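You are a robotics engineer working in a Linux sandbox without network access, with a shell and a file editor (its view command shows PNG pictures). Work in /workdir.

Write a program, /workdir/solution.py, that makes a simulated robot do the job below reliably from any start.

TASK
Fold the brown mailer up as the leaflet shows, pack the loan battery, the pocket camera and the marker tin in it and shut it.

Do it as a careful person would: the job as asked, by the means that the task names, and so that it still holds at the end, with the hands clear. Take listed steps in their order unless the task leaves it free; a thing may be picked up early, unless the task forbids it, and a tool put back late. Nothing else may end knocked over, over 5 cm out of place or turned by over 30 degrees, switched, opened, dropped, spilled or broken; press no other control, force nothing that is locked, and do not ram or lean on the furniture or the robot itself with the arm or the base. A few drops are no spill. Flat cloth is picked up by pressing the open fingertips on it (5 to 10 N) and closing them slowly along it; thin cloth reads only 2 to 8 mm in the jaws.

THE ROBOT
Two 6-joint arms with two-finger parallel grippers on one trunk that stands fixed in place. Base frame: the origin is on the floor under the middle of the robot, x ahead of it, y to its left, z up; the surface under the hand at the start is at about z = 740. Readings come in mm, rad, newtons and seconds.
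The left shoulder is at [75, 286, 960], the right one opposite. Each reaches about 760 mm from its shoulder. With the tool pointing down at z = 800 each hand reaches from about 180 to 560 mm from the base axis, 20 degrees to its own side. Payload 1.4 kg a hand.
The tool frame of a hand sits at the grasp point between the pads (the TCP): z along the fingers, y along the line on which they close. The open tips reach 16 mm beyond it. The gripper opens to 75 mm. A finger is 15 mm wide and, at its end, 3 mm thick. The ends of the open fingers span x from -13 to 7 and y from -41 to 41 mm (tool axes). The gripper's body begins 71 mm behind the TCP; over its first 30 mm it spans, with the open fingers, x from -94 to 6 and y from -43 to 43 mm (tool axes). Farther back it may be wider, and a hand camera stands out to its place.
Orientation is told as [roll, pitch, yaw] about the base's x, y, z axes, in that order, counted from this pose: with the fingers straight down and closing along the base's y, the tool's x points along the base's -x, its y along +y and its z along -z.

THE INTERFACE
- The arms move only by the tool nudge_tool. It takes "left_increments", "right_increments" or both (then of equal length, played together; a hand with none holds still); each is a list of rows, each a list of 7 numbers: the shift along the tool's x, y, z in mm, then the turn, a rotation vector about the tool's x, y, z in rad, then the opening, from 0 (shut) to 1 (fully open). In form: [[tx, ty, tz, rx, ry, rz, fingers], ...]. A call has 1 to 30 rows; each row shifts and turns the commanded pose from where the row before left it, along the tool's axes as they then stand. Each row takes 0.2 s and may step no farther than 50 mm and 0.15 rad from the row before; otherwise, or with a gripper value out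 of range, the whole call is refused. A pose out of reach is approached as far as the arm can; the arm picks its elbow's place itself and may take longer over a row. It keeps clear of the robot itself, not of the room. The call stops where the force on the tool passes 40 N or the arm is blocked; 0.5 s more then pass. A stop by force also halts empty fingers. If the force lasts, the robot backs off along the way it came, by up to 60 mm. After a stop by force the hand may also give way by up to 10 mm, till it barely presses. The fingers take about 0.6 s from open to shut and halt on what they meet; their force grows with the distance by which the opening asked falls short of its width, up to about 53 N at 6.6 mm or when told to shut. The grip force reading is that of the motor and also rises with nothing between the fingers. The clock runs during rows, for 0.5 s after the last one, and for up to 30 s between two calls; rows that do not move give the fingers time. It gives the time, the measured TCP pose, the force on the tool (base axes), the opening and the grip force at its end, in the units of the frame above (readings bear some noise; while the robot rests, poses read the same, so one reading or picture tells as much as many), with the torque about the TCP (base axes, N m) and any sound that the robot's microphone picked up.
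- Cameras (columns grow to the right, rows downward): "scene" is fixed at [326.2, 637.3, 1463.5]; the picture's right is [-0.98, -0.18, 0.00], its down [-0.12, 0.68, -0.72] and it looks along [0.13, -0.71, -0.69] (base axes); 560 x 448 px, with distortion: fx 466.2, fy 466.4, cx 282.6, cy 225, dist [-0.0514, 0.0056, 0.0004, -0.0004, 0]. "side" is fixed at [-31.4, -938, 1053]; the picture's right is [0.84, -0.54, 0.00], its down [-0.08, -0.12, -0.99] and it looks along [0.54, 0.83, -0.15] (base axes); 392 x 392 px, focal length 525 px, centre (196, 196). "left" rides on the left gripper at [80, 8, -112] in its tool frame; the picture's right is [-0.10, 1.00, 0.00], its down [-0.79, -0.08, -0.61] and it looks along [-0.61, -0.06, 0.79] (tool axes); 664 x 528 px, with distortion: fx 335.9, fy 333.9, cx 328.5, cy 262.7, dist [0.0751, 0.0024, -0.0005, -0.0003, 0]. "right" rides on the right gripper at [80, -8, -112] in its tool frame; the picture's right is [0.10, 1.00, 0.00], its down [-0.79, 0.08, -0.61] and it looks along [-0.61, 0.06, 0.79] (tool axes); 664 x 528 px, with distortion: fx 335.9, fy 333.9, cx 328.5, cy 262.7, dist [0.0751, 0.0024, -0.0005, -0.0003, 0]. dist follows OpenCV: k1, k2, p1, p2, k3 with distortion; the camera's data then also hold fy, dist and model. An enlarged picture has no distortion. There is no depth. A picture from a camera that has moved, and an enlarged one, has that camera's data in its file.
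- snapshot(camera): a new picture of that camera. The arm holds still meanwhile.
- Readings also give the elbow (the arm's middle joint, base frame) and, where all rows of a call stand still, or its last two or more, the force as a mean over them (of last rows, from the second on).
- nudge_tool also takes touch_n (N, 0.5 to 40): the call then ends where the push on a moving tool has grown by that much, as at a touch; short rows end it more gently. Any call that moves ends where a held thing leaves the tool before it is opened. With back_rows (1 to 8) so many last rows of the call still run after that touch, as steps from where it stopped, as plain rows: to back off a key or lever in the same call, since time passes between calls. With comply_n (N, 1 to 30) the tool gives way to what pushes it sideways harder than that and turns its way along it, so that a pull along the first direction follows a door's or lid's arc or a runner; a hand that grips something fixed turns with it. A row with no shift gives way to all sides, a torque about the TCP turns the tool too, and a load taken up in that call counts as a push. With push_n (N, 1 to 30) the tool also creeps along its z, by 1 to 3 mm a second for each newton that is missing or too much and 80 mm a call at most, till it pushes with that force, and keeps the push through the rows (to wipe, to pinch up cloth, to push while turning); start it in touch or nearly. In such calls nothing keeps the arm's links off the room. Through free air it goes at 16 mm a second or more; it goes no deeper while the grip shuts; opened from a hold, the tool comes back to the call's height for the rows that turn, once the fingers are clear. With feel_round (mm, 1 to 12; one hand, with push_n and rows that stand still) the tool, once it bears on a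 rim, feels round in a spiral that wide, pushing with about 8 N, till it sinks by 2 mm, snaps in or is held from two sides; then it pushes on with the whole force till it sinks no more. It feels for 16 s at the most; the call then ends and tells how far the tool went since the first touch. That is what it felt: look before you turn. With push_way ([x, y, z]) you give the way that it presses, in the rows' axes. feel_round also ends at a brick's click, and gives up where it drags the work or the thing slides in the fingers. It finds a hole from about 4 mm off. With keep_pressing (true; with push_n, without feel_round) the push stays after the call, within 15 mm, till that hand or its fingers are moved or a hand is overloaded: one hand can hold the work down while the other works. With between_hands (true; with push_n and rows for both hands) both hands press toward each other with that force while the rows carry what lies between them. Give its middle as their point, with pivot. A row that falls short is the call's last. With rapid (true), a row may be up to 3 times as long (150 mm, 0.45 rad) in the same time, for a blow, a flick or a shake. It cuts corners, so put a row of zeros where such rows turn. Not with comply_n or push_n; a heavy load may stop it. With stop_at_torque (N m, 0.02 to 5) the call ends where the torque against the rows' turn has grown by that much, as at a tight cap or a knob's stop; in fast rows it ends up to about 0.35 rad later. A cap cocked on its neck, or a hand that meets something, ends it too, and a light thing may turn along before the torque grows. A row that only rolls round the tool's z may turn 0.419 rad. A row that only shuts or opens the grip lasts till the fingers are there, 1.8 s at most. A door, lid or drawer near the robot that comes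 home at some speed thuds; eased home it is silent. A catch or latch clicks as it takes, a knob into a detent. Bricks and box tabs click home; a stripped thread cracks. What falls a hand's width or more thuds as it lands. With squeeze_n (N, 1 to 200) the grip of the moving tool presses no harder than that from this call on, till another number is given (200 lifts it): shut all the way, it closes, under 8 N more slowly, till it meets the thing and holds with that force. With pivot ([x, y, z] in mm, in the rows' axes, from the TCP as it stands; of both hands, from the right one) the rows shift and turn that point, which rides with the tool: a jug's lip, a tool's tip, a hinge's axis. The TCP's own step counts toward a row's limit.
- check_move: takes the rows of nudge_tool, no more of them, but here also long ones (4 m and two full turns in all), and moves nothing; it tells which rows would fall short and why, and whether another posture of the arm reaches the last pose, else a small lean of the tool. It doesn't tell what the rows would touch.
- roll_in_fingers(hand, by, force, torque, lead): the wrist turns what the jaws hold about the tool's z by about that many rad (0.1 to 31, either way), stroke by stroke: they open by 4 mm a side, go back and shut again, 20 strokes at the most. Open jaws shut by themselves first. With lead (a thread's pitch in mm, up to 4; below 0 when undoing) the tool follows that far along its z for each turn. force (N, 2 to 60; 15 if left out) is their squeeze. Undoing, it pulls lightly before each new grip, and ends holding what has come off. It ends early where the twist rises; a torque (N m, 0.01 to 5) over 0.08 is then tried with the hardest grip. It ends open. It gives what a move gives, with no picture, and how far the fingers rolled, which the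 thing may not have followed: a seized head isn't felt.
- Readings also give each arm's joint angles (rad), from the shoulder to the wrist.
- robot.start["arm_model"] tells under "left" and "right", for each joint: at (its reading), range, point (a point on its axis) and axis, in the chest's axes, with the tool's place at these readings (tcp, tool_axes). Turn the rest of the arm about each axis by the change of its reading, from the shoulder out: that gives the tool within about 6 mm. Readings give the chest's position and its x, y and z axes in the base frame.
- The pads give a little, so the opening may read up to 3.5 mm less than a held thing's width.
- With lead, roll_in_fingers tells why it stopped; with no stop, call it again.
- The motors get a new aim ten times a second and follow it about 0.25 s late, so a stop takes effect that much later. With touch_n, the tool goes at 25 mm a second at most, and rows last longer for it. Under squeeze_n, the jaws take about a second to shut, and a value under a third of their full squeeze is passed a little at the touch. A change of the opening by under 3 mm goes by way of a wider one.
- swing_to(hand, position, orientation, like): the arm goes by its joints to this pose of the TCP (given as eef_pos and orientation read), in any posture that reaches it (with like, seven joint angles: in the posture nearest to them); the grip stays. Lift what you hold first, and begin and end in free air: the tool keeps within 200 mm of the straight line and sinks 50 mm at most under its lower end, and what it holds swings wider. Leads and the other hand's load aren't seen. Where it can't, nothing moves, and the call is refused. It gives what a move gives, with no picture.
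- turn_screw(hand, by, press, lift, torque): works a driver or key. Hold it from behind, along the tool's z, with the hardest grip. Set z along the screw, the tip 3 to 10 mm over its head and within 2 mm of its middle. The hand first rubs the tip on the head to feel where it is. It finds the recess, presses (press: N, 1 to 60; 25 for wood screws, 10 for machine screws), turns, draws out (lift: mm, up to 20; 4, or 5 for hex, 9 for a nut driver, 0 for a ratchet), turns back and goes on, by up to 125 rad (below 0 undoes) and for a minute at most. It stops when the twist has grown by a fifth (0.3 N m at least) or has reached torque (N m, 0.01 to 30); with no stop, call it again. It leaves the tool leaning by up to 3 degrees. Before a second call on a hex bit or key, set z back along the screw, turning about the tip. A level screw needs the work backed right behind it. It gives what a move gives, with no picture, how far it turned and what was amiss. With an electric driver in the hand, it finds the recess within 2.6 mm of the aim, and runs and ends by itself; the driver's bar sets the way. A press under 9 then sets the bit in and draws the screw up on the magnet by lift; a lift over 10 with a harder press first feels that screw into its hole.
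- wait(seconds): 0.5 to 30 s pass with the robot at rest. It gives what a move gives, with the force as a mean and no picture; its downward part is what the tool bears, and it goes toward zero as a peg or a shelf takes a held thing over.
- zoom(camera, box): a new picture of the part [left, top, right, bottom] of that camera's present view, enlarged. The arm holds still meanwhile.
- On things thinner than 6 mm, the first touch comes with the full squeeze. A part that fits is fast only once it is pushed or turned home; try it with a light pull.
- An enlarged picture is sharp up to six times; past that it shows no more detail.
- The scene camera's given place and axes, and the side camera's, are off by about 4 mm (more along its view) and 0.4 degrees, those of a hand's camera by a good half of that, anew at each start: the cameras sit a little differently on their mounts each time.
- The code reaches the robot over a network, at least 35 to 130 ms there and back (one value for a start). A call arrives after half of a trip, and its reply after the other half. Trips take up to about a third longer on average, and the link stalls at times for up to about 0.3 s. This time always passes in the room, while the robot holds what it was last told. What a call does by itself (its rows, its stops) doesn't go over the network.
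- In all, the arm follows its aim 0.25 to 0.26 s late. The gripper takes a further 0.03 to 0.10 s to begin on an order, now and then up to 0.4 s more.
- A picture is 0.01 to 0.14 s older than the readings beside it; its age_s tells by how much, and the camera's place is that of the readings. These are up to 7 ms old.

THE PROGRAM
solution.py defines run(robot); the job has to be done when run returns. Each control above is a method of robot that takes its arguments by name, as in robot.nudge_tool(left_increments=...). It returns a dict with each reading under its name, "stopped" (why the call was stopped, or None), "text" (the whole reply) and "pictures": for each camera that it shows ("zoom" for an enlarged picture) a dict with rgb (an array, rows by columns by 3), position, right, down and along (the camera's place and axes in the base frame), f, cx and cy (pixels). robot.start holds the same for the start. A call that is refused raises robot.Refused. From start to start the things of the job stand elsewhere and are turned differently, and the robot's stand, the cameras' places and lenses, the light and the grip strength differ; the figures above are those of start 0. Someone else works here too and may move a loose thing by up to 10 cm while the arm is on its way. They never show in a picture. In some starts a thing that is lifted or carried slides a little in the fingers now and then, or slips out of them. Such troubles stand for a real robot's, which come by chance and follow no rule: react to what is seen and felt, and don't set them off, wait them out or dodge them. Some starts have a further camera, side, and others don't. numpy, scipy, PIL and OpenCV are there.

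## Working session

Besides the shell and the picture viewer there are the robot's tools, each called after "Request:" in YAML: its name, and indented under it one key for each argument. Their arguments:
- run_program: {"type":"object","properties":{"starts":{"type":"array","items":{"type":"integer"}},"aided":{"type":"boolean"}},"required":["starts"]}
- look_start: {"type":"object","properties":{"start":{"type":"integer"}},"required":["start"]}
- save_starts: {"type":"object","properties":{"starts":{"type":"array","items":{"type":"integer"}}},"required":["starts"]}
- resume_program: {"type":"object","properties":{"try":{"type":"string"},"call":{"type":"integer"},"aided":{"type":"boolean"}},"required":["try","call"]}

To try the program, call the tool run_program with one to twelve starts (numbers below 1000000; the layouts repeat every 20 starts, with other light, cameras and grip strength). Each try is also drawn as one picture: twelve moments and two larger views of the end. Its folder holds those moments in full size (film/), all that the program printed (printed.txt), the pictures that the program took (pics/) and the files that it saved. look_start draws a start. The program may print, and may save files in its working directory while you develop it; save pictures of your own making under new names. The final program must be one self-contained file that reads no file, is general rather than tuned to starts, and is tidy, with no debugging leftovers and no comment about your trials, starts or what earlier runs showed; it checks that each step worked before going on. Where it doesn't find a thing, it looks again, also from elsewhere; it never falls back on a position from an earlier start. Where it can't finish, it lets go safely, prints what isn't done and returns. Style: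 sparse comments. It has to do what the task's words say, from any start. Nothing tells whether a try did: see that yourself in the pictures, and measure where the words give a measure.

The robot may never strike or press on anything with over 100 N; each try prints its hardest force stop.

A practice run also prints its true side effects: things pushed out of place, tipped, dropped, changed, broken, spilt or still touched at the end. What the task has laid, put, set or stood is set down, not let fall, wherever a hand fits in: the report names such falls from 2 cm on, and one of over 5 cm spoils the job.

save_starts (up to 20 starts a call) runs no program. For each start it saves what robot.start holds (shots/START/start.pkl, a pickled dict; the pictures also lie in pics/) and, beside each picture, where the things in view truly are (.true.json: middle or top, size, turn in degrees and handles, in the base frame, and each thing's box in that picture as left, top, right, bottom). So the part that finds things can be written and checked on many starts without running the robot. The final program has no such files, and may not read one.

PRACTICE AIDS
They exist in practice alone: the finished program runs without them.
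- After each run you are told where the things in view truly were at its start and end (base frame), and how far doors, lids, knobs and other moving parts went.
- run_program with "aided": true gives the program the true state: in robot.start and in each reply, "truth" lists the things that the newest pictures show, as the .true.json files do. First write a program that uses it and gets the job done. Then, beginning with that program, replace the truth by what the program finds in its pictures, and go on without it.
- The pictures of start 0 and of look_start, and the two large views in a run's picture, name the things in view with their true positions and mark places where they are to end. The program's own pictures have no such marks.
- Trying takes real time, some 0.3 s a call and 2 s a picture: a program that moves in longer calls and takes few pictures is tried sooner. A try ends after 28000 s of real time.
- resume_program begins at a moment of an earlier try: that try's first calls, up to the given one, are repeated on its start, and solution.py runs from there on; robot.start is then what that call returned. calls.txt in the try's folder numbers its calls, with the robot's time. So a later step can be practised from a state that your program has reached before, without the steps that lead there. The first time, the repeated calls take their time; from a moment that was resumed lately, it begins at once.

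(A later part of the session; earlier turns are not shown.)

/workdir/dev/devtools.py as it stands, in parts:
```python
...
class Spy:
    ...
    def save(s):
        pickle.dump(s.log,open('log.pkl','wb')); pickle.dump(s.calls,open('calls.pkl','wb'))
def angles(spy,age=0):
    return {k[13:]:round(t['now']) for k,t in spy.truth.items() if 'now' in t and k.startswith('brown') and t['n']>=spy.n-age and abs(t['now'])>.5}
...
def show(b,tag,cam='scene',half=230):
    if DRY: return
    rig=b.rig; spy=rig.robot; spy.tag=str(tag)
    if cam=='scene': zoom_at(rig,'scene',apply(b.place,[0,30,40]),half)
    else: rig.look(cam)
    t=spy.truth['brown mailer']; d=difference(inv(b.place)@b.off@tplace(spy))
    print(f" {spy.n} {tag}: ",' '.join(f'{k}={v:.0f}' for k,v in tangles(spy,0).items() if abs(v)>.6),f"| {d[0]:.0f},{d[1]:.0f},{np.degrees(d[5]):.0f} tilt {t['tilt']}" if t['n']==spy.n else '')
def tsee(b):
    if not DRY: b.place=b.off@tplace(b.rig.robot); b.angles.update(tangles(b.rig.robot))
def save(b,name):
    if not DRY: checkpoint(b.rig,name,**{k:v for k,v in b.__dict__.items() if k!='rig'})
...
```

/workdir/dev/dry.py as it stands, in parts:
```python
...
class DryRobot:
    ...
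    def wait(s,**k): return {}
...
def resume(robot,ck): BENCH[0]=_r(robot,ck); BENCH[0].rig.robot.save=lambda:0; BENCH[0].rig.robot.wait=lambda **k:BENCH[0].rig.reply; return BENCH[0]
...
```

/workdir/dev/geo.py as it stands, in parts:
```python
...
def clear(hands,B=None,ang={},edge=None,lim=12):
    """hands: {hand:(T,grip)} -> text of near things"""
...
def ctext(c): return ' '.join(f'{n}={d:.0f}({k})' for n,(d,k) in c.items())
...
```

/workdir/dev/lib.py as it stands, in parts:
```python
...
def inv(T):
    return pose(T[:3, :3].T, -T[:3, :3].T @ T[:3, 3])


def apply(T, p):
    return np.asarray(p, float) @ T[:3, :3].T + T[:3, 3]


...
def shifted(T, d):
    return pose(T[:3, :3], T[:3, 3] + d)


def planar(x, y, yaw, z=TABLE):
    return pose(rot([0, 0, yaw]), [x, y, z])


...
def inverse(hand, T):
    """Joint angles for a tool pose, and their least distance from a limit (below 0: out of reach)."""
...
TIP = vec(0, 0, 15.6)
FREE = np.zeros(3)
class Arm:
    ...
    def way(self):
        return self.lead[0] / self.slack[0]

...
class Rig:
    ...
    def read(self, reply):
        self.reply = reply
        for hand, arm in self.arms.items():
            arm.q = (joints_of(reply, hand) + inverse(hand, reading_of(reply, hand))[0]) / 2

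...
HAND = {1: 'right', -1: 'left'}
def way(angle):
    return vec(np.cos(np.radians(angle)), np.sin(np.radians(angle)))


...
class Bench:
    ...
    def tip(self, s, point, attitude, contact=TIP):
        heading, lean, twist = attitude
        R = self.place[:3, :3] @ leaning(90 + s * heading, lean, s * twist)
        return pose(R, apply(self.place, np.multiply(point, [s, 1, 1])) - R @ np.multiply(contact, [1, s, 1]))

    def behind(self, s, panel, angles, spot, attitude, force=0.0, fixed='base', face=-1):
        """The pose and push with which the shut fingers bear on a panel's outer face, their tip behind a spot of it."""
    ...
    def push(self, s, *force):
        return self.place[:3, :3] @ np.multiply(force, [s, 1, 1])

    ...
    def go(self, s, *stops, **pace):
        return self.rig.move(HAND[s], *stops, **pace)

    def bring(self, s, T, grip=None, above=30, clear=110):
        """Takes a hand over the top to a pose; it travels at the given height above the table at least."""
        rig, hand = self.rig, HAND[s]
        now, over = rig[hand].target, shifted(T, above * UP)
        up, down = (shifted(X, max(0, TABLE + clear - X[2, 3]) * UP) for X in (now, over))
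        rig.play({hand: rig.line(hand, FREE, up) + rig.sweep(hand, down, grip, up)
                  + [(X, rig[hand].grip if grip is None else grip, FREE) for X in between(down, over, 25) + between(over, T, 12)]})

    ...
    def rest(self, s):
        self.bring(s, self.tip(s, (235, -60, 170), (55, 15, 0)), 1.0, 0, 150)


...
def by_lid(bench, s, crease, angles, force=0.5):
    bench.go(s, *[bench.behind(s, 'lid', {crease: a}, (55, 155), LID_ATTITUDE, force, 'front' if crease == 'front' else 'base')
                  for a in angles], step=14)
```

```bash
cd /workdir/dev; cat c_vision.py e_setup.py h_items.py dry.py geo.py mont.py off.py q.py build.py x5.py
```

```text
# ---------------------------------------------------------------- pictures

MAT_COLOUR = vec(82, 135, 132)


class View:
    """A picture with its lens and the camera's pose in the base frame."""

    def __init__(self, picture, place=None, gains=1.0):
        self.rgb = picture['rgb'].astype(np.float32) * np.float32(gains) + 1
        self.focal = vec(picture['f'], picture.get('fy', picture['f']))
        self.centre = vec(picture['cx'], picture['cy'])
        self.dist = np.array(picture.get('dist', np.zeros(5)), float)
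        u, _, v = np.linalg.svd(np.column_stack([picture['right'], picture['down'], picture['along']]))
        self.given = pose(u @ v, picture['position'])
        self.place = self.given if place is None else place

    def pixels(self, X):
        depth = np.maximum(X[..., 2], 1.0)
        x, y = np.clip(X[..., 0] / depth, -1.6, 1.6), np.clip(X[..., 1] / depth, -1.6, 1.6)
        k1, k2, p1, p2 = self.dist[:4]
        r = x * x + y * y
        d = 1 + k1 * r + k2 * r * r
        return np.stack([x * d + 2 * p1 * x * y + p2 * (r + 2 * x * x),
                         y * d + p1 * (r + 2 * y * y) + 2 * p2 * x * y], -1) * self.focal + self.centre

    def project(self, P):
        return self.pixels(apply(inv(self.place), P))

    def colours(self, uv):
        uv = uv.astype(np.float32)
        return cv2.remap(self.rgb, uv[..., 0], uv[..., 1], cv2.INTER_LINEAR, borderValue=(1, 1, 1))

    def on_plane(self, uv, z):
        K = np.array([[self.focal[0], 0, self.centre[0]], [0, self.focal[1], self.centre[1]], [0, 0, 1]])
        xy = cv2.undistortPoints(np.array(uv, float).reshape(-1, 1, 2), K, self.dist)[:, 0]
        rays = np.column_stack([xy, np.ones(len(xy))]) @ self.place[:3, :3].T
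        return self.place[:3, 3] + rays * ((z - self.place[2, 3]) / rays[:, 2:])

    def profiles(self, T, points, along, outward, reach, step=0.5):
        """Colours across model edges; T takes model points to the camera's frame."""
        uv = self.pixels(apply(T, points))
        t = self.pixels(apply(T, points + 0.5 * along)) - uv
        t /= np.linalg.norm(t, axis=1)[:, None] + 1e-9
        n = np.column_stack([t[:, 1], -t[:, 0]])
        n *= np.where(((self.pixels(apply(T, points + 0.5 * outward)) - uv) * n).sum(1) < 0, -1, 1)[:, None]
        offsets = np.arange(-reach, reach + 0.01, step)
        line = uv[:, None] + n[:, None] * offsets[:, None]
        return uv, n, offsets, sum(self.colours(line + k * t[:, None]) for k in (-1, 0, 1)) / 3


def peaks(score, valid=True):
    """Sub-sample place and height of each row's highest valid score."""
    rows = np.arange(len(score))
    masked = (score * valid)[:, 1:-1]
    j = masked.argmax(1) + 1
    a, b, c = score[rows, j - 1], score[rows, j], score[rows, j + 1]
    return j + np.clip(0.5 * (a - c) / np.minimum(a - 2 * b + c, -1e-3), -1, 1), masked.max(1)


GRID_STEP = 2.5
GRID = np.stack(np.meshgrid(np.arange(50, 950, GRID_STEP), np.arange(-600, 600, GRID_STEP), [TABLE], indexing='ij'), -1)[:, :, 0]


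def from_above(view, height=0.0):
    return view.colours(view.project(GRID + [0, 0, height]))


def tints(rgb):
    return np.log(rgb[..., 0] / rgb[..., 1]), np.log(rgb[..., 2] / rgb[..., 1])


def colour_gains(view):
    """Gains that bring the mat to its known colour."""
    rgb = from_above(view)[(abs(GRID[..., 0] - 500) < 250) & (abs(GRID[..., 1]) < 330)]
    rgb = rgb[rgb[:, 1] > 55]
    red = tints(rgb)[0]
    mat = np.median(rgb[red < np.percentile(red, 6) + 0.12], 0)
    return MAT_COLOUR / mat


def is_mat(rgb):
    red, blue = tints(rgb)
    return (red < -0.28) & (abs(blue) < 0.2) & (rgb[..., 1] > 30)


def is_card(rgb):
    red, blue = tints(rgb)
    return (red > 0.03) & (red < 0.5) & (blue < -0.15) & (blue > -0.55) & (rgb[..., 1] > 35)


def blank_mask(T, shape, origin, step):
    mask = np.zeros(shape, np.uint8)
    for panel in PANELS.values():
        corners = apply(T, np.column_stack([panel[3], np.zeros(len(panel[3]))]))
        cv2.fillPoly(mask, [np.int32((corners[:, 1::-1] - origin[::-1]) / step * 8)], 1, shift=3)
    return mask


def find_blank(views):
    """Rough pose of the flat blank, and the share of it that shows as card."""
    maps = [from_above(v) for v in views]
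    card = np.any([is_card(m) for m in maps], 0)
    evidence = cv2.resize(np.float32(card) - np.any([is_mat(m) for m in maps], 0), None, fx=0.5, fy=0.5,
                          interpolation=cv2.INTER_AREA)
    evidence = cv2.copyMakeBorder(evidence, 56, 56, 56, 56, cv2.BORDER_CONSTANT, value=0)
    best = (-np.inf, None)
    for yaw in np.radians(np.arange(0, 360, 2)):
        mask = blank_mask(planar(0, 0, yaw), (113, 113), vec(-280, -280), 2 * GRID_STEP)
        template = 2 * np.float32(mask) - cv2.dilate(mask, np.ones((9, 9), np.uint8))
        _, score, _, (col, row) = cv2.minMaxLoc(cv2.matchTemplate(evidence, template, cv2.TM_CCORR))
        if score > best[0]:
            best = (score, planar(*(GRID[2 * row, 2 * col, :2] + GRID_STEP / 2), yaw))
    return best[1], card[blank_mask(best[1], card.shape, GRID[0, 0, :2], GRID_STEP) > 0].mean()


def match_rim(view, T, reach):
    uv, n, offsets, rgb = view.profiles(T, RIM, np.cross(RIM_NORMALS, UP), RIM_NORMALS, reach + 4)
    red = rgb[..., 0]
    at, height = peaks(red[:, 6:-10] - red[:, 10:-6], is_card(rgb[:, :-16]) & is_mat(rgb[:, 16:]))
    good = height > 8
    return RIM[good], (uv + n * (offsets[8] + 0.5 * at)[:, None])[good], n[good]


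def fit_blank(view, blank, first_reach=50):
    """The flat blank's pose in the camera's frame with its covariance, or None."""
    T = inv(view.place) @ blank
    for reach in [r for r in (50, 40, 25, 12, 6, 3, 3) if r <= first_reach]:
        points, seen, n = match_rim(view, T, reach)
        if len(points) < 30:
            return None

        def misses(x):
            return np.r_[((view.pixels(apply(nudged(x) @ T, points)) - seen) * n).sum(1), x[:3] * reach / 100, x[3:] * reach * 2]
        fit = least_squares(misses, np.zeros(6), loss='cauchy', f_scale=reach / 6, x_scale=[1, 1, 1, .005, .005, .005])
        T = nudged(fit.x) @ T
    if (abs(fit.fun[:-6]) < 0.7).sum() < max(30, 0.7 * len(points)):
        return None
    return T, np.linalg.inv(fit.jac.T @ fit.jac) * 0.5 ** 2


FINGER_EDGES = (((6, 3.8, 12), (6, 7.7, -10), 10, (0, 1, 0)), ((6, 9.9, -16), (6, 19.9, -40), 8, (0, 1, 0)),
                ((-10, 0.45, 12), (-26, 1.15, -4), 8, (0, -1, 0)), ((-34, 1.9, -12), (-54, 3.7, -32), 8, (0, -1, 0)),
                ((6, 0.6, 15.6), (6, 1.4, 15.6), 3, (0, 0, 1)))


def fit_mount(views, mount):
    """The hand camera's pose in the tool frame, from the outline of the open fingers; None if they don't show."""
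    rows = [(np.add(p, (0, 37.5, 0)) * [1, s, 1], unit(np.subtract(b, a)) * [1, s, 1], np.multiply(out, [1, s, 1]))
            for s in (1, -1) for a, b, count, out in FINGER_EDGES for p in np.linspace(a, b, count)]
    points, along, outward = (np.array(x) for x in zip(*rows))
    for reach in (22, 16, 12, 8, 5, 3, 2):
        found = []
        for view in views:
            uv, n, offsets, rgb = view.profiles(inv(mount), points, along, outward, reach + 1)
            bright = np.minimum(rgb.max(2), 150)
            at, height = peaks(bright[:, 4:] - bright[:, :-4])
            found.append([x[height > 20] for x in (points, uv + n * (offsets[2] + 0.5 * at)[:, None], n)])
        P, seen, n = (np.vstack(x) for x in zip(*found))
        if len(P) < 30:
            return None
        fit = least_squares(lambda t: np.r_[((views[0].pixels(apply(inv(mount), P - t)) - seen) * n).sum(1), t * 0.02],
                            np.zeros(3), loss='cauchy', f_scale=reach / 6)
        mount = shifted(mount, fit.x)
    return mount if np.median(abs(fit.fun)) < 0.6 else None


# ---------------------------------------------------------------- finding the blank

def viewpoint(rig, hand, spot, distance, lean, twist):
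    """A pose from which the hand camera has a spot in the free part of its picture."""
    shoulder = vec(60, 300 * SIDE[hand], 0)
    heading = np.degrees(np.arctan2(*(spot - shoulder)[1::-1]))
    for more in range(0, 45, 5):
        R = leaning(heading, lean + more, twist)
        T = pose(R, spot - distance * R @ unit([-0.36, 0, 1]) - R @ rig[hand].mount[:3, 3])
        if rig[hand].solve(T)[1] > 0.12 and T[2, 3] > TABLE + 65 and apply(T, rig[hand].mount[:3, 3])[0] > 205:
            return T
    return None


def survey(rig):
    """Finds the blank, and calibrates both arms and their cameras on it."""
    rig.play({hand: rig.sweep(hand, parked(hand), 1.0) for hand in HANDS})
    blank, share = find_blank([rig.look('scene')])
    if share < 0.5:
        raise Unfinished('the mailer was not found')
    for hand in HANDS:
        arm, views, lags = rig[hand], [], []
        for distance, lean, twist in ((300, 0, 0), (260, 10, 70), (260, 30, 20), (240, 25, -60), (250, 5, -85), (230, 10, 0)):
            spot = apply(blank, [0, 25, 0])
            T = viewpoint(rig, hand, spot, distance, lean, twist)
            if T is not None:
                rig.play({hand: rig.sweep(hand, T) + [(T, 1.0, FREE)]})
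                views.append((arm.q, arm.way, rig.look(hand)))
                lags.append((arm.lead / arm.slack, arm.aim - arm.q))
        rig.play({hand: rig.sweep(hand, parked(hand))})
        mount = fit_mount([view for *_, view in views], arm.mount)
        if mount is None:
            raise Unfinished('the fingers do not show in the hand camera')
        arm.mount = mount
        rig.learn_friction(hand, lags)
        for q, way, view in views:
            view.place = arm.true(q) @ mount
            seen = fit_blank(view, blank)
            if seen is not None:
                rig.sightings.append((hand, q, way, 0, *seen))
    return rig.calibrate([blank], [6.0])[0]


# ---------------------------------------------------------------- the three things
# A thing's frame: origin on the table under its middle, x along its length; it is gripped across its width.

THINGS = {'battery': (70, 40, 26), 'camera': (54, 36, 28), 'tin': (46, 46, 24)}
PACKING_LEAN = 33


def grasp_pose(place, turn, lean, height=9.0):
    R = leaning(np.degrees(yaw_of(place)) + turn, lean)
    return pose(R, place[:3, 3] + (height + 6 * np.sin(np.radians(lean)) + 6) * UP - R @ [0, 0, 9])


def grasp_turns(name, any_way):
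    return range(0, 360, 15) if name == 'tin' else range(0, 360, 90 if name == 'camera' and any_way else 180)


def reach_margin(rig, hand, T):
    wrist = apply(T, [-44, 0, -166])
    return min(*(rig[hand].solve(shifted(T, z * UP))[1] for z in (0, 70)), (wrist[0] - 190) / 200,
               (apply(T, rig[hand].mount[:3, 3])[0] - 195) / 200)


def take(bench, s, name, T, across):
    rig, hand = bench.rig, HAND[s]
    bench.bring(s, T, min(1.0, (across + 30) / 75), 45, 130)
    rig.play({hand: [(T, 0.0, FREE)] * 6}, squeeze_n=25)
    bench.go(s, shifted(T, 60 * UP), step=15)
    return abs(rig.width(hand) - across) < 6


def put(bench, s, T, spare=10, clear=110):
    rig, hand = bench.rig, HAND[s]
    bench.bring(s, T, None, 25, clear)
    bench.go(s, -1.5 * UP)
    bench.go(s, (rig.width(hand) + 2 * spare) / 75, FREE)
    bench.go(s, shifted(T, 70 * UP))
"""python3 dry.py xN.py [lim] [draw calls...]: runs an experiment without the robot and lists tight clearances"""
import sys; exec(open("/workdir/dev/off.py").read())
DRY=True
class DryRobot:
    start={}; Refused=Exception
    def wait(s,**k): return {}
LOG=[]
def play(self,paths,**o):
    n=max(map(len,paths.values())); b=BENCH[0]; worst={}; line=sys._getframe(1)
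    names=[]
    while line: names.append(line.f_code.co_name); line=line.f_back
    for i in range(n):
        for h,p in paths.items(): self[h].row(*p[min(i,len(p)-1)]); self[h].q=self[h].aim
        if i%2==0 or i==n-1:
            hands={h:(self[h].target,self[h].grip) for h in HANDS}
            for k,(d,w) in clear(hands,b.place,b.angles,getattr(b,'edge',None),LIM).items():
                if w=='tip' or (k[0] not in [h[0] for h in paths] and k!='arms'): continue
                if d<worst.get(k,(99,))[0]: worst[k]=(d,f'{w}@{i}')
    LOG.append((hands,b.place,dict(b.angles)))
    if worst: print(len(LOG)-1,'<'.join(x for x in names[:4] if x not in('move','go','run','<module>')),n,ctext(worst))
    self.rows=getattr(self,'rows',0)+n+3
    return True
Rig.play=play; BENCH=[None]; _r=resume
def resume(robot,ck): BENCH[0]=_r(robot,ck); BENCH[0].rig.robot.save=lambda:0; BENCH[0].rig.robot.wait=lambda **k:BENCH[0].rig.reply; return BENCH[0]
if __name__=='__main__':
    LIM=float(sys.argv[2]) if len(sys.argv)>2 else 8
    exec(open(sys.argv[1]).read()); run(DryRobot()); print(len(LOG),'calls',BENCH[0].rig.rows*.2,'s')
    if len(sys.argv)>3: sheet([draw(*LOG[i],label=str(i),size=360,span=560) for i in eval(sys.argv[3])],4)
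from scipy.spatial import ConvexHull, cKDTree
def _hull(P,step):
    P=np.array(P,float); h=ConvexHull(P); out=[P[h.vertices]]
    for s in h.simplices:
        a,b,c=P[s]; n=int(max(np.linalg.norm(a-b),np.linalg.norm(a-c),np.linalg.norm(b-c))/step*1.5)+1
        out.append([a+(b-a)*i/n+(c-a)*j/n for i in range(n+1) for j in range(n+1-i)])
    S=np.vstack(out); _,i=np.unique(np.round(S/step),axis=0,return_index=True)
    return P,h.simplices,np.vstack([P[h.vertices],S[i]])
def _box(x,y,z): return [(a,b,c) for a in x for b in y for c in z]
def _cyl(a,b,r):
    a,b=np.array(a,float),np.array(b,float); R=tool_axes(b-a,[.3,.5,.8]); t=np.arange(10)*np.pi/5
    ring=np.c_[np.cos(t),np.sin(t),0*t]@R.T*r; return np.vstack([a+ring,b+ring])
_S=[(15.6,-6,2.4),(12,-10,3.8),(-10,-32,7.7),(-40,-62,20),(-58,-90,30),(-68,-90,30)]
FING=[_hull(_box((a[1],6),(0,a[2]),(a[0],))+_box((b[1],6),(0,b[2]),(b[0],)),st) for a,b,st in zip(_S,_S[1:],(2,4,6,8,10))]
TOOLP={'body':_hull(_box((-94,6),(-43,43),(-71,-86)),10),'body2':_hull(_box((-85,-10),(-30,30),(-86,-105)),12),'motor':_hull(_cyl((-44,0,-86),(-44,0,-200),30),12),
 'stick':_hull(_box((-20,80),(-8,8),(-115,-126)),10),'cam':_hull(_box((68,106),(-24,24),(-102,-138)),10)}
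LINKS={(3,'j5'):_hull(_cyl((30,0,-74),(92,0,-74),32),14),(3,'j4'):_hull(_cyl((0,-40,0),(0,40,0),34),14),(3,'l4'):_hull(_box((0,50),(-28,28),(-70,10)),14),
 (2,'fore'):_hull(_cyl((0,0,55),(245,0,60),38),18),(1,'upper'):_hull(_cyl((0,0,0),(0,0,280),45),22)}
def bodies(hand,T,grip):
    q,m=inverse(hand,T); F=chain(hand,q); out=[]
    for s in (1,-1):
        M=T@pose(np.diag([1.,s,1]),[0,s*37.5*grip,0])
        out+=[('finger' if i>1 else 'tip',M,h) for i,h in enumerate(FING)]
    out+=[(k,T,h) for k,h in TOOLP.items()]+[(k,F[i],h) for (i,k),h in LINKS.items()]
    return out,m
def cloud(hand,T,grip):
    b,m=bodies(hand,T,grip)
    return np.vstack([apply(M,h[2]) for _,M,h in b]),np.concatenate([[k]*len(h[2]) for k,_,h in b]),m
def panel_dist(P,outline):
    a=outline; d=np.roll(outline,-1,0)-a
    t=np.clip(((P[:,None,:2]-a)*d).sum(2)/(d*d).sum(1),0,1); e=np.linalg.norm(P[:,None,:2]-a-t[...,None]*d,axis=2).min(1)
    return np.hypot(np.where(inside(outline,P),0,e),P[:,2]-CARD/2)-CARD/2
def clear(hands,B=None,ang={},edge=None,lim=12):
    """hands: {hand:(T,grip)} -> text of near things"""
    C={h:cloud(h,*x) for h,x in hands.items()}; out={}
    for h,(P,k,m) in C.items():
        out[h[0]+':reach']=(m*100,'')
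        nt=k!='tip'; i=P[nt,2].argmin(); out[h[0]+':table']=(P[nt,2][i]-TABLE,k[nt][i])
        nu=k!='upper'; d=np.linalg.norm(np.maximum(np.abs(P[nu]-[0,0,830])-[165,430,30],0),axis=1); out[h[0]+':shelf']=(d.min(),k[nu][d.argmin()])
        if edge is not None:
            d=((edge+440+(P[:,2]-TABLE)*.45)-P[:,0])*.9; out[h[0]+':leaflet']=(d.min(),k[d.argmin()])
        if B is not None:
            near=P[:,2]<TABLE+260; Q=apply(inv(B),P[near])
            for n,F in panel_frames(ang).items():
                L=apply(inv(F),Q); ok=abs(L[:,2])<lim+2
                if ok.any(): d=panel_dist(L[ok],PANELS[n][3]); out[h[0]+':'+n]=(d.min(),k[near][ok][d.argmin()])
    if len(C)==2:
        (P,k,_),(Q,l,_)=C.values(); d,j=cKDTree(P).query(Q,distance_upper_bound=60); i=d.argmin()
        if d[i]<60: out['arms']=(d[i]-3,k[j[i]]+'/'+l[i])
    return {n:x for n,x in out.items() if x[0]<lim}
def ctext(c): return ' '.join(f'{n}={d:.0f}({k})' for n,(d,k) in c.items())
def draw(hands,B=None,ang={},eye=(-1,.6,.9),at=None,size=420,span=520,label=''):
    R=tool_axes(-np.array(eye,float),np.cross(-np.array(eye,float),UP)); at=B[:3,3]+[0,0,70] if at is None else at; faces=[]
    def add(P,col):
        n=np.cross(P[1]-P[0],P[2]-P[0]); n/=np.linalg.norm(n)+1e-9; Q=(P-at)@R
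        faces.append((Q,np.array(col)*(.55+.45*abs(n@unit([.3,.5,.8])))))
    for h,(T,g) in hands.items():
        for k,M,(P,S,_) in bodies(h,T,g)[0]:
            P=apply(M,P)
            for s in S: add(P[s],(120,120,200) if h=='left' else (200,110,110))
    polys=[]
    if B is not None:
        for n,F in panel_frames(ang).items():
            o=PANELS[n][3]; P=apply(B@F,np.c_[o,0*o[:,0]+.8]); add(P[[0,len(P)//3,2*len(P)//3]+[]],(215,175,120)); faces[-1]=((P-at)@R,faces[-1][1]); polys.append(len(faces)-1)
    im=np.full((size,size,3),(90,140,135),'u1'); zb=np.full((size,size),1e9); yy,xx=np.mgrid[:size,:size]
    for i,(Q,col) in enumerate(faces):
        uv=Q[:,:2]*size/span+size/2; lo=np.clip(uv.min(0).astype(int),0,size); hi=np.clip(uv.max(0).astype(int)+2,0,size)
        if (hi<=lo).any(): continue
        m=np.zeros((hi[1]-lo[1],hi[0]-lo[0]),'u1'); pts=np.int32(uv-lo); cv2.fillPoly(m,[pts],1)
        if i in polys: cv2.polylines(m,[pts],True,2)
        c=np.linalg.lstsq(np.c_[uv,np.ones(len(uv))],Q[:,2],rcond=None)[0]; sl=np.s_[lo[1]:hi[1],lo[0]:hi[0]]
        z=np.clip(c[0]*xx[sl]+c[1]*yy[sl]+c[2],Q[:,2].min(),Q[:,2].max())-(m==2); ok=(m>0)&(z<zb[sl]); zb[sl][ok]=z[ok]; im[sl][ok]=col; im[sl][ok&(m==2)]=(60,40,20)
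    cv2.putText(im,label,(4,14),0,.45,(255,255,0),1); return im
def sheet(ims,cols,path='/workdir/pics/m.png'):
    ims=list(ims)
    while len(ims)%cols: ims.append(np.zeros_like(ims[0]))
    cv2.imwrite(path,np.vstack([np.hstack(ims[i:i+cols]) for i in range(0,len(ims),cols)])[:,:,::-1])
import sys,pickle,cv2,numpy as np
def mont(ims,cols,w,path,labels=None):
    out=[]
    for i,im in enumerate(ims):
        h=int(w*.8); s=min(w/im.shape[1],h/im.shape[0]); r=cv2.resize(im,None,fx=s,fy=s,interpolation=cv2.INTER_AREA if s<1 else cv2.INTER_CUBIC)
        o=np.zeros((h,w,3),'u1'); o[:r.shape[0],:r.shape[1]]=r[:h,:w]
        cv2.putText(o,str(labels[i] if labels else i),(4,16),0,.5,(255,0,0),2); out.append(o)
    while len(out)%cols: out.append(np.zeros_like(out[0]))
    cv2.imwrite(path,np.vstack([np.hstack(out[i:i+cols]) for i in range(0,len(out),cols)])[:,:,::-1])
if __name__=='__main__':
    import glob
    d=glob.glob(f'/workdir/runs/{sys.argv[1]}*')[0]
    L=pickle.load(open(d+'/log.pkl','rb')); idx=eval(sys.argv[2]) if len(sys.argv)>2 else range(len(L))
    idx=[i for i in idx if i<len(L)]
    cols=int(sys.argv[3]) if len(sys.argv)>3 else 4
    mont([L[i]['pic']['rgb'] for i in idx],cols,(int(sys.argv[4]) if len(sys.argv)>4 else 1400)//cols,'/workdir/pics/m.png',[f"{i} {L[i]['tag']}" for i in idx]); print(len(L))
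import sys; sys.path.insert(0,'/workdir/dev')
exec(open('/workdir/dev/lib.py').read()); exec(open('/workdir/dev/devtools.py').read())
import glob
from mont import mont
class Fake:
    start={}; Refused=Exception
def rundir(r): return sorted(glob.glob(f'/workdir/runs/{r}*'))[0]
def load(r,name): return restore(Fake(),f'{rundir(r)}/ck_{name}.pkl')
def logs(r): return pickle.load(open(rundir(r)+'/log.pkl','rb'))
def calls(r): return pickle.load(open(rundir(r)+'/calls.pkl','rb'))
exec(open('/workdir/dev/geo.py').read())
from off import *
r=sys.argv[1]; h=sys.argv[2]; lo,hi=map(int,sys.argv[3:5])
for n,k,a,rep in calls(r):
    if lo<=n<=hi and k in('nudge_tool','wait'): print(n,len(a.get(h+'_increments',[])),rep['time'],rep[h+'_eef_pos'],rep[h+'_contact_force'],rep[h+'_grip_width'],np.round(joints_of(rep,h),2).tolist(),rep['stopped'] and rep['text'][:300])
import sys,glob
parts=sorted(glob.glob('/workdir/dev/[a-k]_*.py'))
src=''.join(open(p).read() for p in parts)
open('/workdir/dev/lib.py','w').write(src)
if len(sys.argv)>1:
    if sys.argv[1]=='final': open('/workdir/solution.py','w').write(src)
    else: open('/workdir/solution.py','w').write(src+'\n'+open('/workdir/dev/devtools.py').read()+'\n'+open('/workdir/dev/'+sys.argv[1]).read())
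def run(robot):
    b=resume(robot,'007:cal'); rig=b.rig; spy=rig.robot; b.edge=250
    try:
        b.off=b.place@inv(planar(395,-2,np.radians(-111)))
        items={'tin':b.off@planar(474,-214,0),'camera':b.off@planar(550,-244,np.radians(114))}
        for name,turn,dest in (('tin',15,planar(285,-205,np.radians(60))),('camera',-90,planar(655,-262,np.radians(95)))):
            P=items[name]; ok=take(b,1,name,grasp_pose(P,turn,15),THINGS[name][0 if turn%180 else 1]); print(name,ok,rig.width('right'))
            put(b,1,grasp_pose(dest,turn,15)) if name=='tin' else put(b,1,grasp_pose(planar(285,-290,np.radians(170)),turn,15))
        rig.play({h:rig.sweep(h,parked(h),1.0) for h in HANDS}); show(b,'parked',half=300)
        for k in range(2):
            drag(b,planar(385,0,-np.pi/2),b.edge)
            for s in (1,-1): b.rest(s)
            flatsee(b)
        show(b,'dragged',half=300); save(b,'A')
    finally: spy.save()
```

```bash
cd /workdir/dev; python3 mont.py 028 "range(12)" 4 1600; cat ../runs/028_start7/printed.txt | head -30
```

```text
12
 88 pinched 1.2:  front=1 outer-=4 top-=32 inner-=8 | -0,-0,0 tilt 0
 91 lifted:  outer-=5 top-=30 inner-=6 | -2,12,2 tilt 22
 95 propped:  back=2 outer+=-2 wing+=3 front ear-=1 outer-=1 top-=21 inner-=1 | -3,10,1 tilt 15
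CK propped 95 t 177.2
 98 held front:  front=12 back=4 front ear+=1 outer+=-2 wing+=9 front ear-=1 outer-=1 | -4,12,2 tilt 18
 100 front 50:  front=33 back=7 lid=2 front ear+=1 outer+=-1 wing+=34 front ear-=1 | -3,-11,2 tilt 43
 103 front down:  front=16 back=2 lid=2 front ear+=1 wing+=21 front ear-=1 | -4,1,2 tilt 16
 106 held base:  front=15 back=21 lid=6 front ear+=1 outer+=1 wing+=38 | -7,0,5 tilt 0
CK held 106 t 199.1
 108 back 70:  front=15 back=62 lid=7 front ear+=1 wing+=28 | 0,1,1 tilt 0
CK back75 108 t 201.5
 112 held flap:  front=15 back=36 lid=2 wing+=18 front ear-=1 outer-=1 top-=20 inner-=1 | -56,-50,-14 tilt 0
 114 back 155:  back=140 lid=10 front ear+=1 back ear+=-3 wing+=18 front ear-=1 back ear-=-52 top-=20 wing-=-74 | -1,-8,-5 tilt 0
 117 back rel:  front=15 back=81 lid=1 wing+=18 front ear-=1 back ear-=-29 top-=20 inner-=1 wing-=-42 | -1,-8,-5 tilt 0
 120 rest:  front=15 back=81 lid=1 wing+=18 front ear-=1 back ear-=-29 top-=20 inner-=1 wing-=-42 | -1,-8,-5 tilt 0
CK backdone 120 t 235.8
```

View /workdir/pics/m.png

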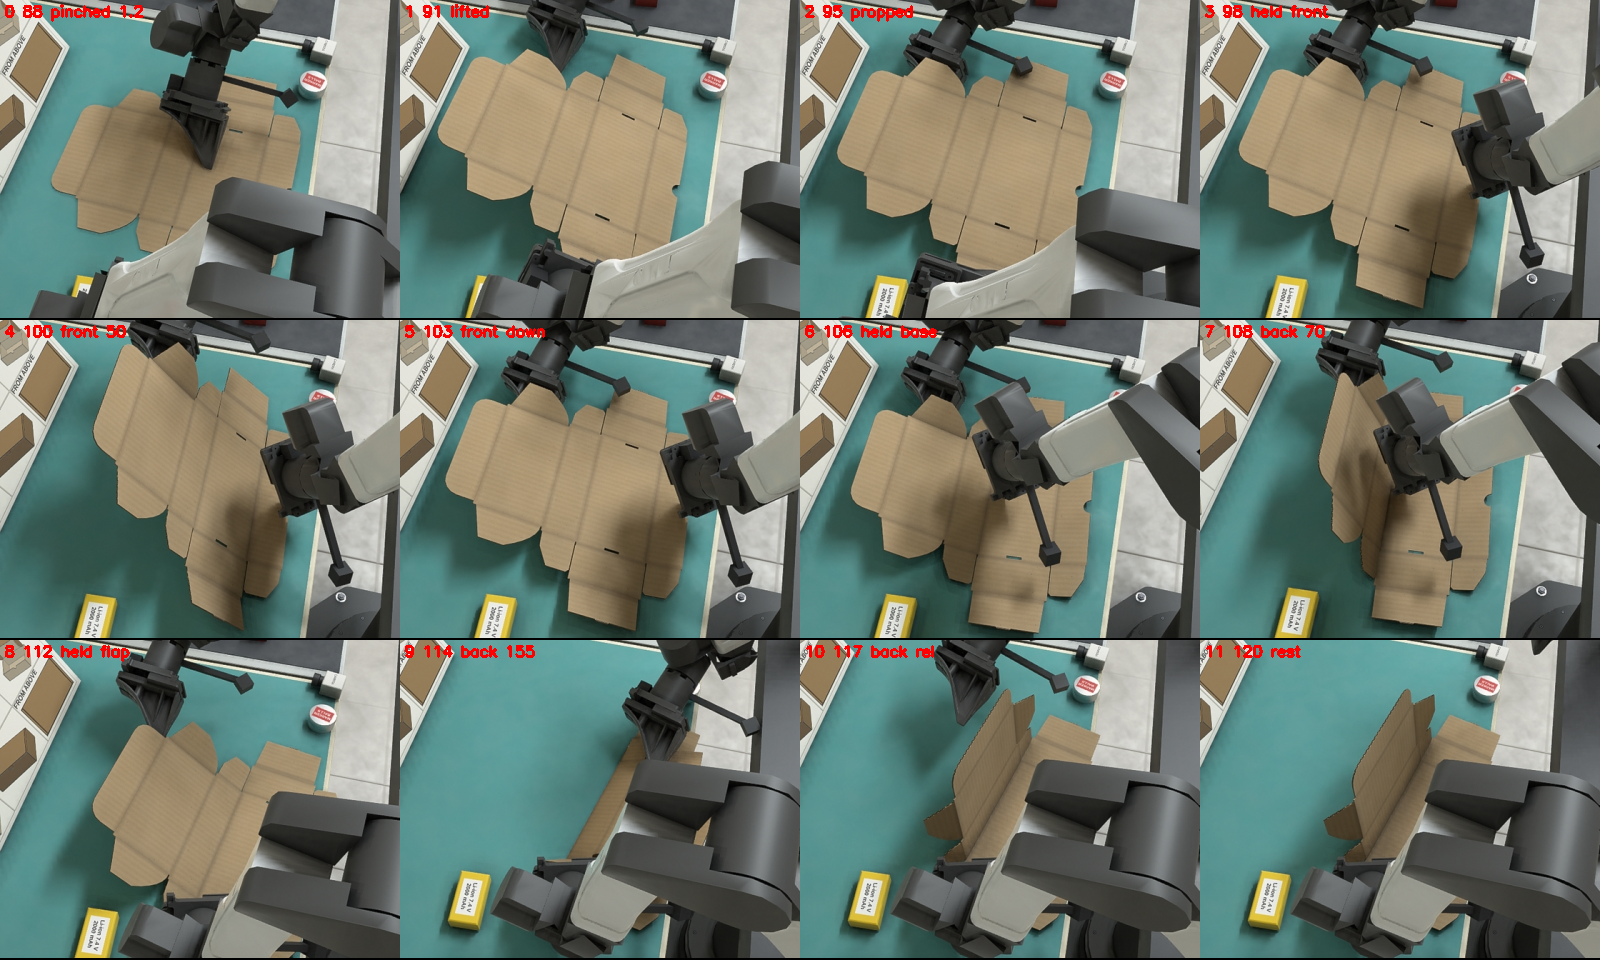

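```bash
cd /workdir/dev; cat > att.py <<'EOF'
"""attitude search helpers"""
exec(open('/workdir/dev/off.py').read())
import itertools
class _B(Bench):
    def __init__(s,x=385,y=0): s.place=planar(x,y,-np.pi/2); s.angles={}
def score(b,hands,ang,work,skip=(),edge=None,lim=30):
    c=clear(hands,b.place,ang,edge,lim); out={}
    for k,(d,w) in c.items():
        if k!='arms' and k[0]!=work[0]: continue
        if k[2:] in skip and w in('tip','finger'): continue
        if k.endswith('table') and w=='finger': d+=8
        if w=='tip' and k[2:] in('base','outer+','outer-','top+','top-'): continue
        out[k]=(d,w)
    return out
def search(b,s,cases,other=None,H=range(0,121,15),L=range(0,76,15),W=range(-90,91,45),skip=(),top=8,edge=None):
    """cases: list of (fn(att)->T, grip, angles)"""
    res=[]
    for att in itertools.product(H,L,W):
        Ts=[f(att) for f,g,a in cases]
        if min(inverse(HAND[s],T)[1] for T in Ts)<.08: continue
        worst={}
        for T,(f,g,a) in zip(Ts,cases):
            hands={HAND[s]:(T,g)}
            if other is not None: hands[HAND[-s]]=other
            for k,v in score(b,hands,a,HAND[s],skip,edge).items():
                if v[0]<worst.get(k,(99,))[0]: worst[k]=v
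            if worst and min(v[0] for v in worst.values())<0: break
        res.append((min([v[0] for v in worst.values()]+[30]),att,worst,Ts))
    res.sort(key=lambda r:-r[0])
    for m,att,w,Ts in res[:top]: print(att,round(m),ctext(dict(sorted(w.items(),key=lambda x:x[1][0])[:3])),'tips',[np.round(apply(inv(b.place)@T,TIP)).astype(int).tolist() for T in Ts[:3]])
    return res
EOF
cat > s1.py <<'EOF'
exec(open('att.py').read())
b=_B()
A={'top-':20,'back':88,'front':15,'wing+':18}
print('holder')
search(b,-1,[(lambda att:b.tip(-1,(135,0,2.6),att,(4,0,15.6)),0,dict(A,back=k,front=f)) for k,f in((35,15),(88,15),(120,15),(155,15),(88,90),(88,155))],H=range(45,121,15),L=(25,35,45,55),skip=('outer-','top-'))
hold=(b.tip(-1,(135,0,2.6),(80,46,-90),(4,0,15.6)),0)
print('front low')
search(b,1,[(lambda att:b.tip(1,(40,-95,7),att),0,dict(A,front=20))],hold,H=range(15,91,15),L=(30,40,50,60),skip=('front',),top=20)
print('front high')
search(b,1,[(lambda att,a=a:b.behind(1,'front',{'front':a},(40,-88),att)[0],0,dict(A,front=a)) for a in(60,90,120,155)],hold,H=range(15,91,15),L=(30,40,50,60),skip=('front',),top=20)
EOF
time python3 s1.py
```

```text
holder
(45, 45, -45) 6 l:front ear-=6(tip) l:back ear-=6(tip) l:inner-=8(tip) tips [[-136, 3, 5], [-136, 3, 5], [-136, 3, 5]]
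(60, 45, -45) 5 l:back ear-=5(tip) l:inner-=7(tip) l:front ear-=8(tip) tips [[-135, 3, 5], [-135, 3, 5], [-135, 3, 5]]
(75, 45, -90) 4 l:inner-=4(tip) l:back ear-=5(tip) l:front ear-=14(tip) tips [[-136, 4, 3], [-136, 4, 3], [-136, 4, 3]]
(60, 35, -90) 4 l:inner-=4(tip) l:back ear-=8(tip) l:front ear-=12(tip) tips [[-137, 3, 3], [-137, 3, 3], [-137, 3, 3]]
(45, 35, -45) 4 l:back ear-=4(tip) l:wing-=6(body) l:front ear-=7(tip) tips [[-135, 4, 4], [-135, 4, 4], [-135, 4, 4]]
(75, 35, -90) 4 l:back ear-=4(tip) l:inner-=7(tip) l:front ear-=14(tip) tips [[-136, 4, 3], [-136, 4, 3], [-136, 4, 3]]
(60, 25, -90) 4 l:wing-=4(body) l:inner-=5(tip) l:back ear-=7(tip) tips [[-137, 3, 3], [-137, 3, 3], [-137, 3, 3]]
(45, 25, -90) 3 l:inner-=3(tip) l:wing-=5(body) l:front ear-=9(tip) tips [[-138, 3, 3], [-138, 3, 3], [-138, 3, 3]]
front low
(45, 30, 45) 30 r:table=32(finger) tips [[40, -95, 7]]
(60, 30, 45) 30 r:table=32(finger) tips [[40, -95, 7]]
(75, 30, 0) 30 r:table=34(finger) tips [[40, -95, 7]]
(90, 30, 0) 30 r:table=34(finger) tips [[40, -95, 7]]
(90, 30, -45) 28 r:front ear+=28(finger) r:table=32(finger) tips [[40, -95, 7]]
(90, 40, 0) 27 r:front ear+=27(finger) r:table=31(finger) tips [[40, -95, 7]]
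(45, 40, 45) 27 r:shelf=27(motor) r:table=28(finger) tips [[40, -95, 7]]
(90, 30, 45) 27 r:front ear+=27(finger) r:shelf=28(body) r:table=32(finger) tips [[40, -95, 7]]
(75, 40, 0) 26 r:front ear+=26(finger) r:table=31(finger) tips [[40, -95, 7]]
(75, 30, 45) 26 r:shelf=26(body) r:table=32(finger) tips [[40, -95, 7]]
(60, 40, 45) 22 r:shelf=22(body) r:table=28(finger) tips [[40, -95, 7]]
(75, 40, 45) 22 r:shelf=22(body) r:front ear+=25(finger) r:table=28(finger) tips [[40, -95, 7]]
(60, 30, 0) 20 r:shelf=20(cam) r:table=34(finger) tips [[40, -95, 7]]
(90, 40, -45) 20 r:front ear+=20(finger) r:table=28(finger) tips [[40, -95, 7]]
(90, 30, -90) 19 r:shelf=19(cam) r:tuck=20(j5) r:lid=22(j5) tips [[40, -95, 7]]
(30, 30, 45) 19 r:shelf=19(cam) r:table=32(finger) tips [[40, -95, 7]]
(90, 40, 45) 18 r:front ear+=18(finger) r:shelf=28(body) r:table=28(finger) tips [[40, -95, 7]]
(90, 40, -90) 17 r:wing+=17(j5) r:front ear+=17(finger) r:shelf=19(cam) tips [[40, -95, 7]]
(15, 30, 90) 16 r:shelf=16(body) r:table=33(finger) tips [[40, -95, 7]]
(60, 40, 0) 15 r:shelf=15(cam) r:front ear+=25(finger) r:table=31(finger) tips [[40, -95, 7]]
front high
(15, 30, 90) 30  tips [[40, -76, 29], [40, -55, 38], [40, -35, 34]]
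(30, 30, 45) 30  tips [[40, -80, 27], [40, -55, 38], [40, -35, 34]]
(45, 30, 45) 30  tips [[40, -77, 28], [40, -54, 38], [40, -36, 35]]
(45, 40, 45) 30  tips [[40, -76, 29], [40, -55, 38], [40, -36, 35]]
(60, 30, 45) 30  tips [[40, -80, 27], [40, -56, 38], [40, -37, 35]]
(60, 40, 45) 30  tips [[40, -79, 28], [40, -56, 38], [40, -37, 35]]
(75, 40, 45) 26 r:front ear+=26(finger) tips [[40, -82, 25], [40, -58, 38], [40, -38, 36]]
(45, 50, 45) 26 r:table=26(cam) r:front ear+=30(finger) tips [[40, -74, 30], [40, -55, 38], [40, -36, 35]]
(30, 40, 45) 25 r:shelf=25(cam) tips [[40, -78, 28], [40, -54, 38], [40, -35, 34]]
(60, 50, 45) 25 r:inner+=25(cam) r:front ear+=25(finger) r:table=26(cam) tips [[40, -77, 29], [40, -56, 38], [40, -37, 36]]
(60, 40, 0) 22 r:front ear+=22(finger) r:shelf=24(cam) r:lid=29(body) tips [[40, -85, 24], [40, -58, 38], [40, -35, 34]]
(75, 30, 45) 21 r:wing+=21(cam) tips [[40, -83, 25], [40, -58, 38], [40, -38, 36]]
(30, 50, 45) 20 r:shelf=20(cam) r:table=25(cam) tips [[40, -76, 29], [40, -54, 38], [40, -35, 34]]
(75, 50, 45) 20 r:front ear+=20(finger) r:inner+=25(cam) r:table=27(cam) tips [[40, -82, 26], [40, -58, 38], [40, -38, 36]]
(15, 40, 90) 20 r:shelf=20(motor) tips [[40, -74, 30], [40, -55, 38], [40, -35, 34]]
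(75, 40, 0) 19 r:front ear+=19(finger) r:tuck=22(j5) r:lid=29(body) tips [[40, -84, 24], [40, -57, 38], [40, -36, 35]]
(30, 30, 90) 19 r:shelf=19(body) tips [[40, -78, 28], [40, -57, 38], [40, -36, 35]]
(60, 30, 0) 18 r:lid=18(body) r:tuck=21(body) r:front ear+=28(finger) tips [[40, -87, 23], [40, -60, 38], [40, -35, 35]]
(60, 50, 0) 15 r:table=15(cam) r:front ear+=17(finger) r:shelf=29(cam) tips [[40, -82, 25], [40, -57, 38], [40, -35, 34]]
(90, 50, 45) 15 r:front ear+=15(finger) r:inner+=25(cam) r:wing+=26(cam) tips [[40, -89, 22], [40, -61, 38], [40, -38, 36]]
real	0m7.824s
user	0m7.820s
sys	0m0.080s
```

```bash
cd /workdir/dev; cat > x7.py <<'EOF'
def run(robot):
    b=resume(robot,'028:held'); rig=b.rig; spy=rig.robot
    try:
        by_lid(b,1,'back',range(35,76,5)); spy.wait(seconds=2); by_lid(b,1,'back',range(65,14,-10),0); show(b,'back down'); tsee(b); b.angles={'top-':22,'front':15,'back':35}
        b.go(-1,FREE,b.tip(-1,(0,15,35),(50,36,0)),b.tip(-1,(110,-5,45),(55,42,-45))); b.hold(-1,(135,0),(55,42,-45),clear=40); show(b,'held flap'); tsee(b); b.angles={'top-':22,'front':15}
        by_lid(b,1,'back',range(35,166,5),.6); show(b,'back 165'); spy.wait(seconds=10)
        by_lid(b,1,'back',range(155,60,-10),0); show(b,'back rel'); b.angles['back']=90
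        b.go(1,shifted(rig['right'].target,b.push(1,120,0,0))); tsee(b); save(b,'backdone')
        A=(45,38,45)
        def at(a,r): return b.tip(1,(35,-51-r*way(a)[0],r*way(a)[1]),A)
        b.rest(1); b.bring(1,at(6,64),0.0,20)
        b.go(1,at(8,45),step=6); show(b,'front touch')
        b.go(1,at(20,44),at(35,43),at(50,41),step=6); show(b,'front 50')
        b.go(1,*[b.behind(1,'front',{'front':a},(35,-90),A,.8) for a in range(60,161,10)],step=8); show(b,'front 160'); spy.wait(seconds=8)
        b.go(1,*[b.behind(1,'front',{'front':a},(35,-94),A,0) for a in range(145,60,-15)],step=10); b.rest(1); show(b,'front rel'); tsee(b); save(b,'walls')
        spy.wait(seconds=20); show(b,'later')
    finally: spy.save()
EOF
python3 build.py x7.py; python3 dry.py x7.py 6
```

```text
1 by_lid 12 r:table=-17(body@11) r:wing+=-1(finger@11)
5 by_lid 29 r:table=-5(body@0) r:wing+=5(finger@0)
15 calls 44.400000000000006 s
```

Request:
resume_program:
  try: "028_start7"
  call: 106
  aided: true

```text
start 7: the program ran to its end; ended at 286 s after 28 calls; force stops 0; side effects: kit box left side is still touched; picture: runs/029_start7/film.png
truly, at the start (base frame, mm): brown mailer middle [395.0, -2.0, 741.0], turned -111.0 degrees; loan battery middle [515.0, 233.0, 753.0], turned 94.0 degrees; brown mailer inside top [398.0, -3.0, 742.0], turned -111.0 degrees; pocket camera middle [550.0, -244.0, 754.0], turned 24.0 degrees; marker tin middle [474.0, -214.0, 752.0], turned -76.0 degrees; marker block middle [359.0, -495.0, 752.0], turned 82.0 degrees; brown mailer front wall middle [323.0, 26.0, 741.0], turned to 0.0 degrees (shut 90.0, open 0.0); brown mailer left front ear middle [366.0, 133.0, 741.0], turned to -0.0 degrees (shut 90.0, open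 0.0); marker block middle [359.0, -595.0, 752.0], turned 6.0 degrees; brown mailer right front ear middle [283.0, -82.0, 741.0], turned to -0.0 degrees (shut 90.0, open 0.0); marker block middle [414.0, -395.0, 752.0], turned 96.0 degrees; brown mailer left outer wall middle [439.0, 112.0, 741.0], turned to -0.0 degrees (shut 90.0, open 0.0); brown mailer left wall top middle [449.0, 138.0, 741.0], turned to -0.0 degrees (shut 90.0, open 0.0); brown mailer left inner wall middle [459.0, 164.0, 741.0], turned to 0.0 degrees (shut 90.0, open 0.0); marker block middle [359.0, -695.0, 752.0], turned -6.0 degrees; brown mailer right outer wall middle [350.0, -115.0, 741.0], turned to -0.0 degrees (shut 90.0, open 0.0)
truly, at the end (base frame, mm): brown mailer middle [443.0, 24.0, 741.0], turned -66.0 degrees; loan battery middle [515.0, 233.0, 753.0], turned 94.0 degrees; brown mailer inside top [447.0, 26.0, 742.0], turned -66.0 degrees; pocket camera middle [270.0, -287.0, 754.0], turned 81.0 degrees; marker tin middle [271.0, -206.0, 752.0], turned -16.0 degrees; brown mailer left wall top middle [381.0, 161.0, 742.0], turned to 19.8 degrees (shut 90.0, open 0.0); brown mailer left outer wall middle [393.0, 135.0, 741.0], turned to -0.1 degrees (shut 90.0, open 0.0); brown mailer left inner wall middle [370.0, 184.0, 751.0], turned to 0.8 degrees (shut 90.0, open 0.0); brown mailer left back ear middle [444.0, 151.0, 765.0], turned to -1.2 degrees (shut 90.0, open 0.0); brown mailer left front ear middle [328.0, 98.0, 748.0], turned to 1.3 degrees (shut 90.0, open 0.0); brown mailer left lid wing middle [442.0, 140.0, 844.0], turned to 0.0 degrees (shut 90.0, open 0.0); brown mailer back wall middle [492.0, 46.0, 767.0], turned to 86.0 degrees (shut 90.0, open 0.0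); brown mailer front wall middle [374.0, -7.0, 747.0], turned to 14.6 degrees (shut 90.0, open 0.0); brown mailer lid middle [486.0, 43.0, 842.0], turned to 12.6 degrees (shut 90.0, open 0.0); brown mailer tuck flap middle [476.0, 39.0, 914.0], turned to -0.1 degrees (shut 90.0, open 0.0); brown mailer right front ear middle [423.0, -112.0, 747.0], turned to 0.8 degrees (shut 90.0, open 0.0)
truly, parts that move: brown mailer front wall turns from 90 (shut) to 0 (open) degrees: 0 at the start, 0 to 33.1 on the way, 14.6 at the end; brown mailer left front ear turns from 90 (shut) to 0 (open) degrees: -0 at the start, -0 to 3.7 on the way, 1.3 at the end; brown mailer right front ear turns from 90 (shut) to 0 (open) degrees: -0 at the start, -0 to 1.1 on the way, 0.8 at the end; brown mailer left outer wall turns from 90 (shut) to 0 (open) degrees: -0 at the start, -0.1 to 6 on the way, -0.1 at the end; brown mailer left wall top turns from 90 (shut) to 0 (open) degrees: -0 at the start, -0 to 37.1 on the way, 19.8 at the end; brown mailer left inner wall turns from 90 (shut) to 0 (open) degrees: 0 at the start, -0.2 to 8.7 on the way, 0.8 at the end; brown mailer right outer wall turns from 90 (shut) to 0 (open) degrees: -0 at the start, -7 to 0.8 on the way, 0.2 at the end; brown mailer left back ear turns from 90 (shut) to 0 (open) degrees: 0.1 at the start, -10.7 to 0.1 on the way, -1.2 at the end
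 110 back down:  front=15 back=29 front ear+=1 wing+=20 | 0,0,0 tilt 0
 114 held flap:  back=29 wing+=20 front ear-=1 top-=20 inner-=1 | 0,0,0 tilt 0
 116 back 165:  front=15 lid=29 front ear+=1 wing+=18 front ear-=1 back ear-=-7 top-=20 inner-=1 | 0,0,0 tilt 0
 119 back rel:  back=86 lid=13 back ear+=-1 wing+=18 front ear-=1 back ear-=-1 top-=20 inner-=1 | 0,0,0 tilt 0
CK backdone 120 t 237.1
 124 front touch:  front=12 back=86 front ear+=1 outer+=1 front ear-=1 back ear-=-1 top-=20 inner-=1 | 0,0,0 tilt 0
 126 front 50:  front=28 back=86 front ear+=1 outer+=1 front ear-=1 back ear-=-1 outer-=2 top-=20 inner-=1 | 0,4,2 tilt 2
 128 front 160:  front=10 back=86 front ear+=1 front ear-=1 back ear-=-1 top-=20 inner-=1 | -11,51,19 tilt 0
 132 front rel:  front=15 back=86 lid=13 front ear+=1 front ear-=1 back ear-=-1 top-=20 inner-=1 | -11,51,19 tilt 0
CK walls 132 t 265.6
 134 later:  front=15 back=86 lid=13 front ear+=1 front ear-=1 back ear-=-1 top-=20 inner-=1 | 0,-0,0 tilt 0
```

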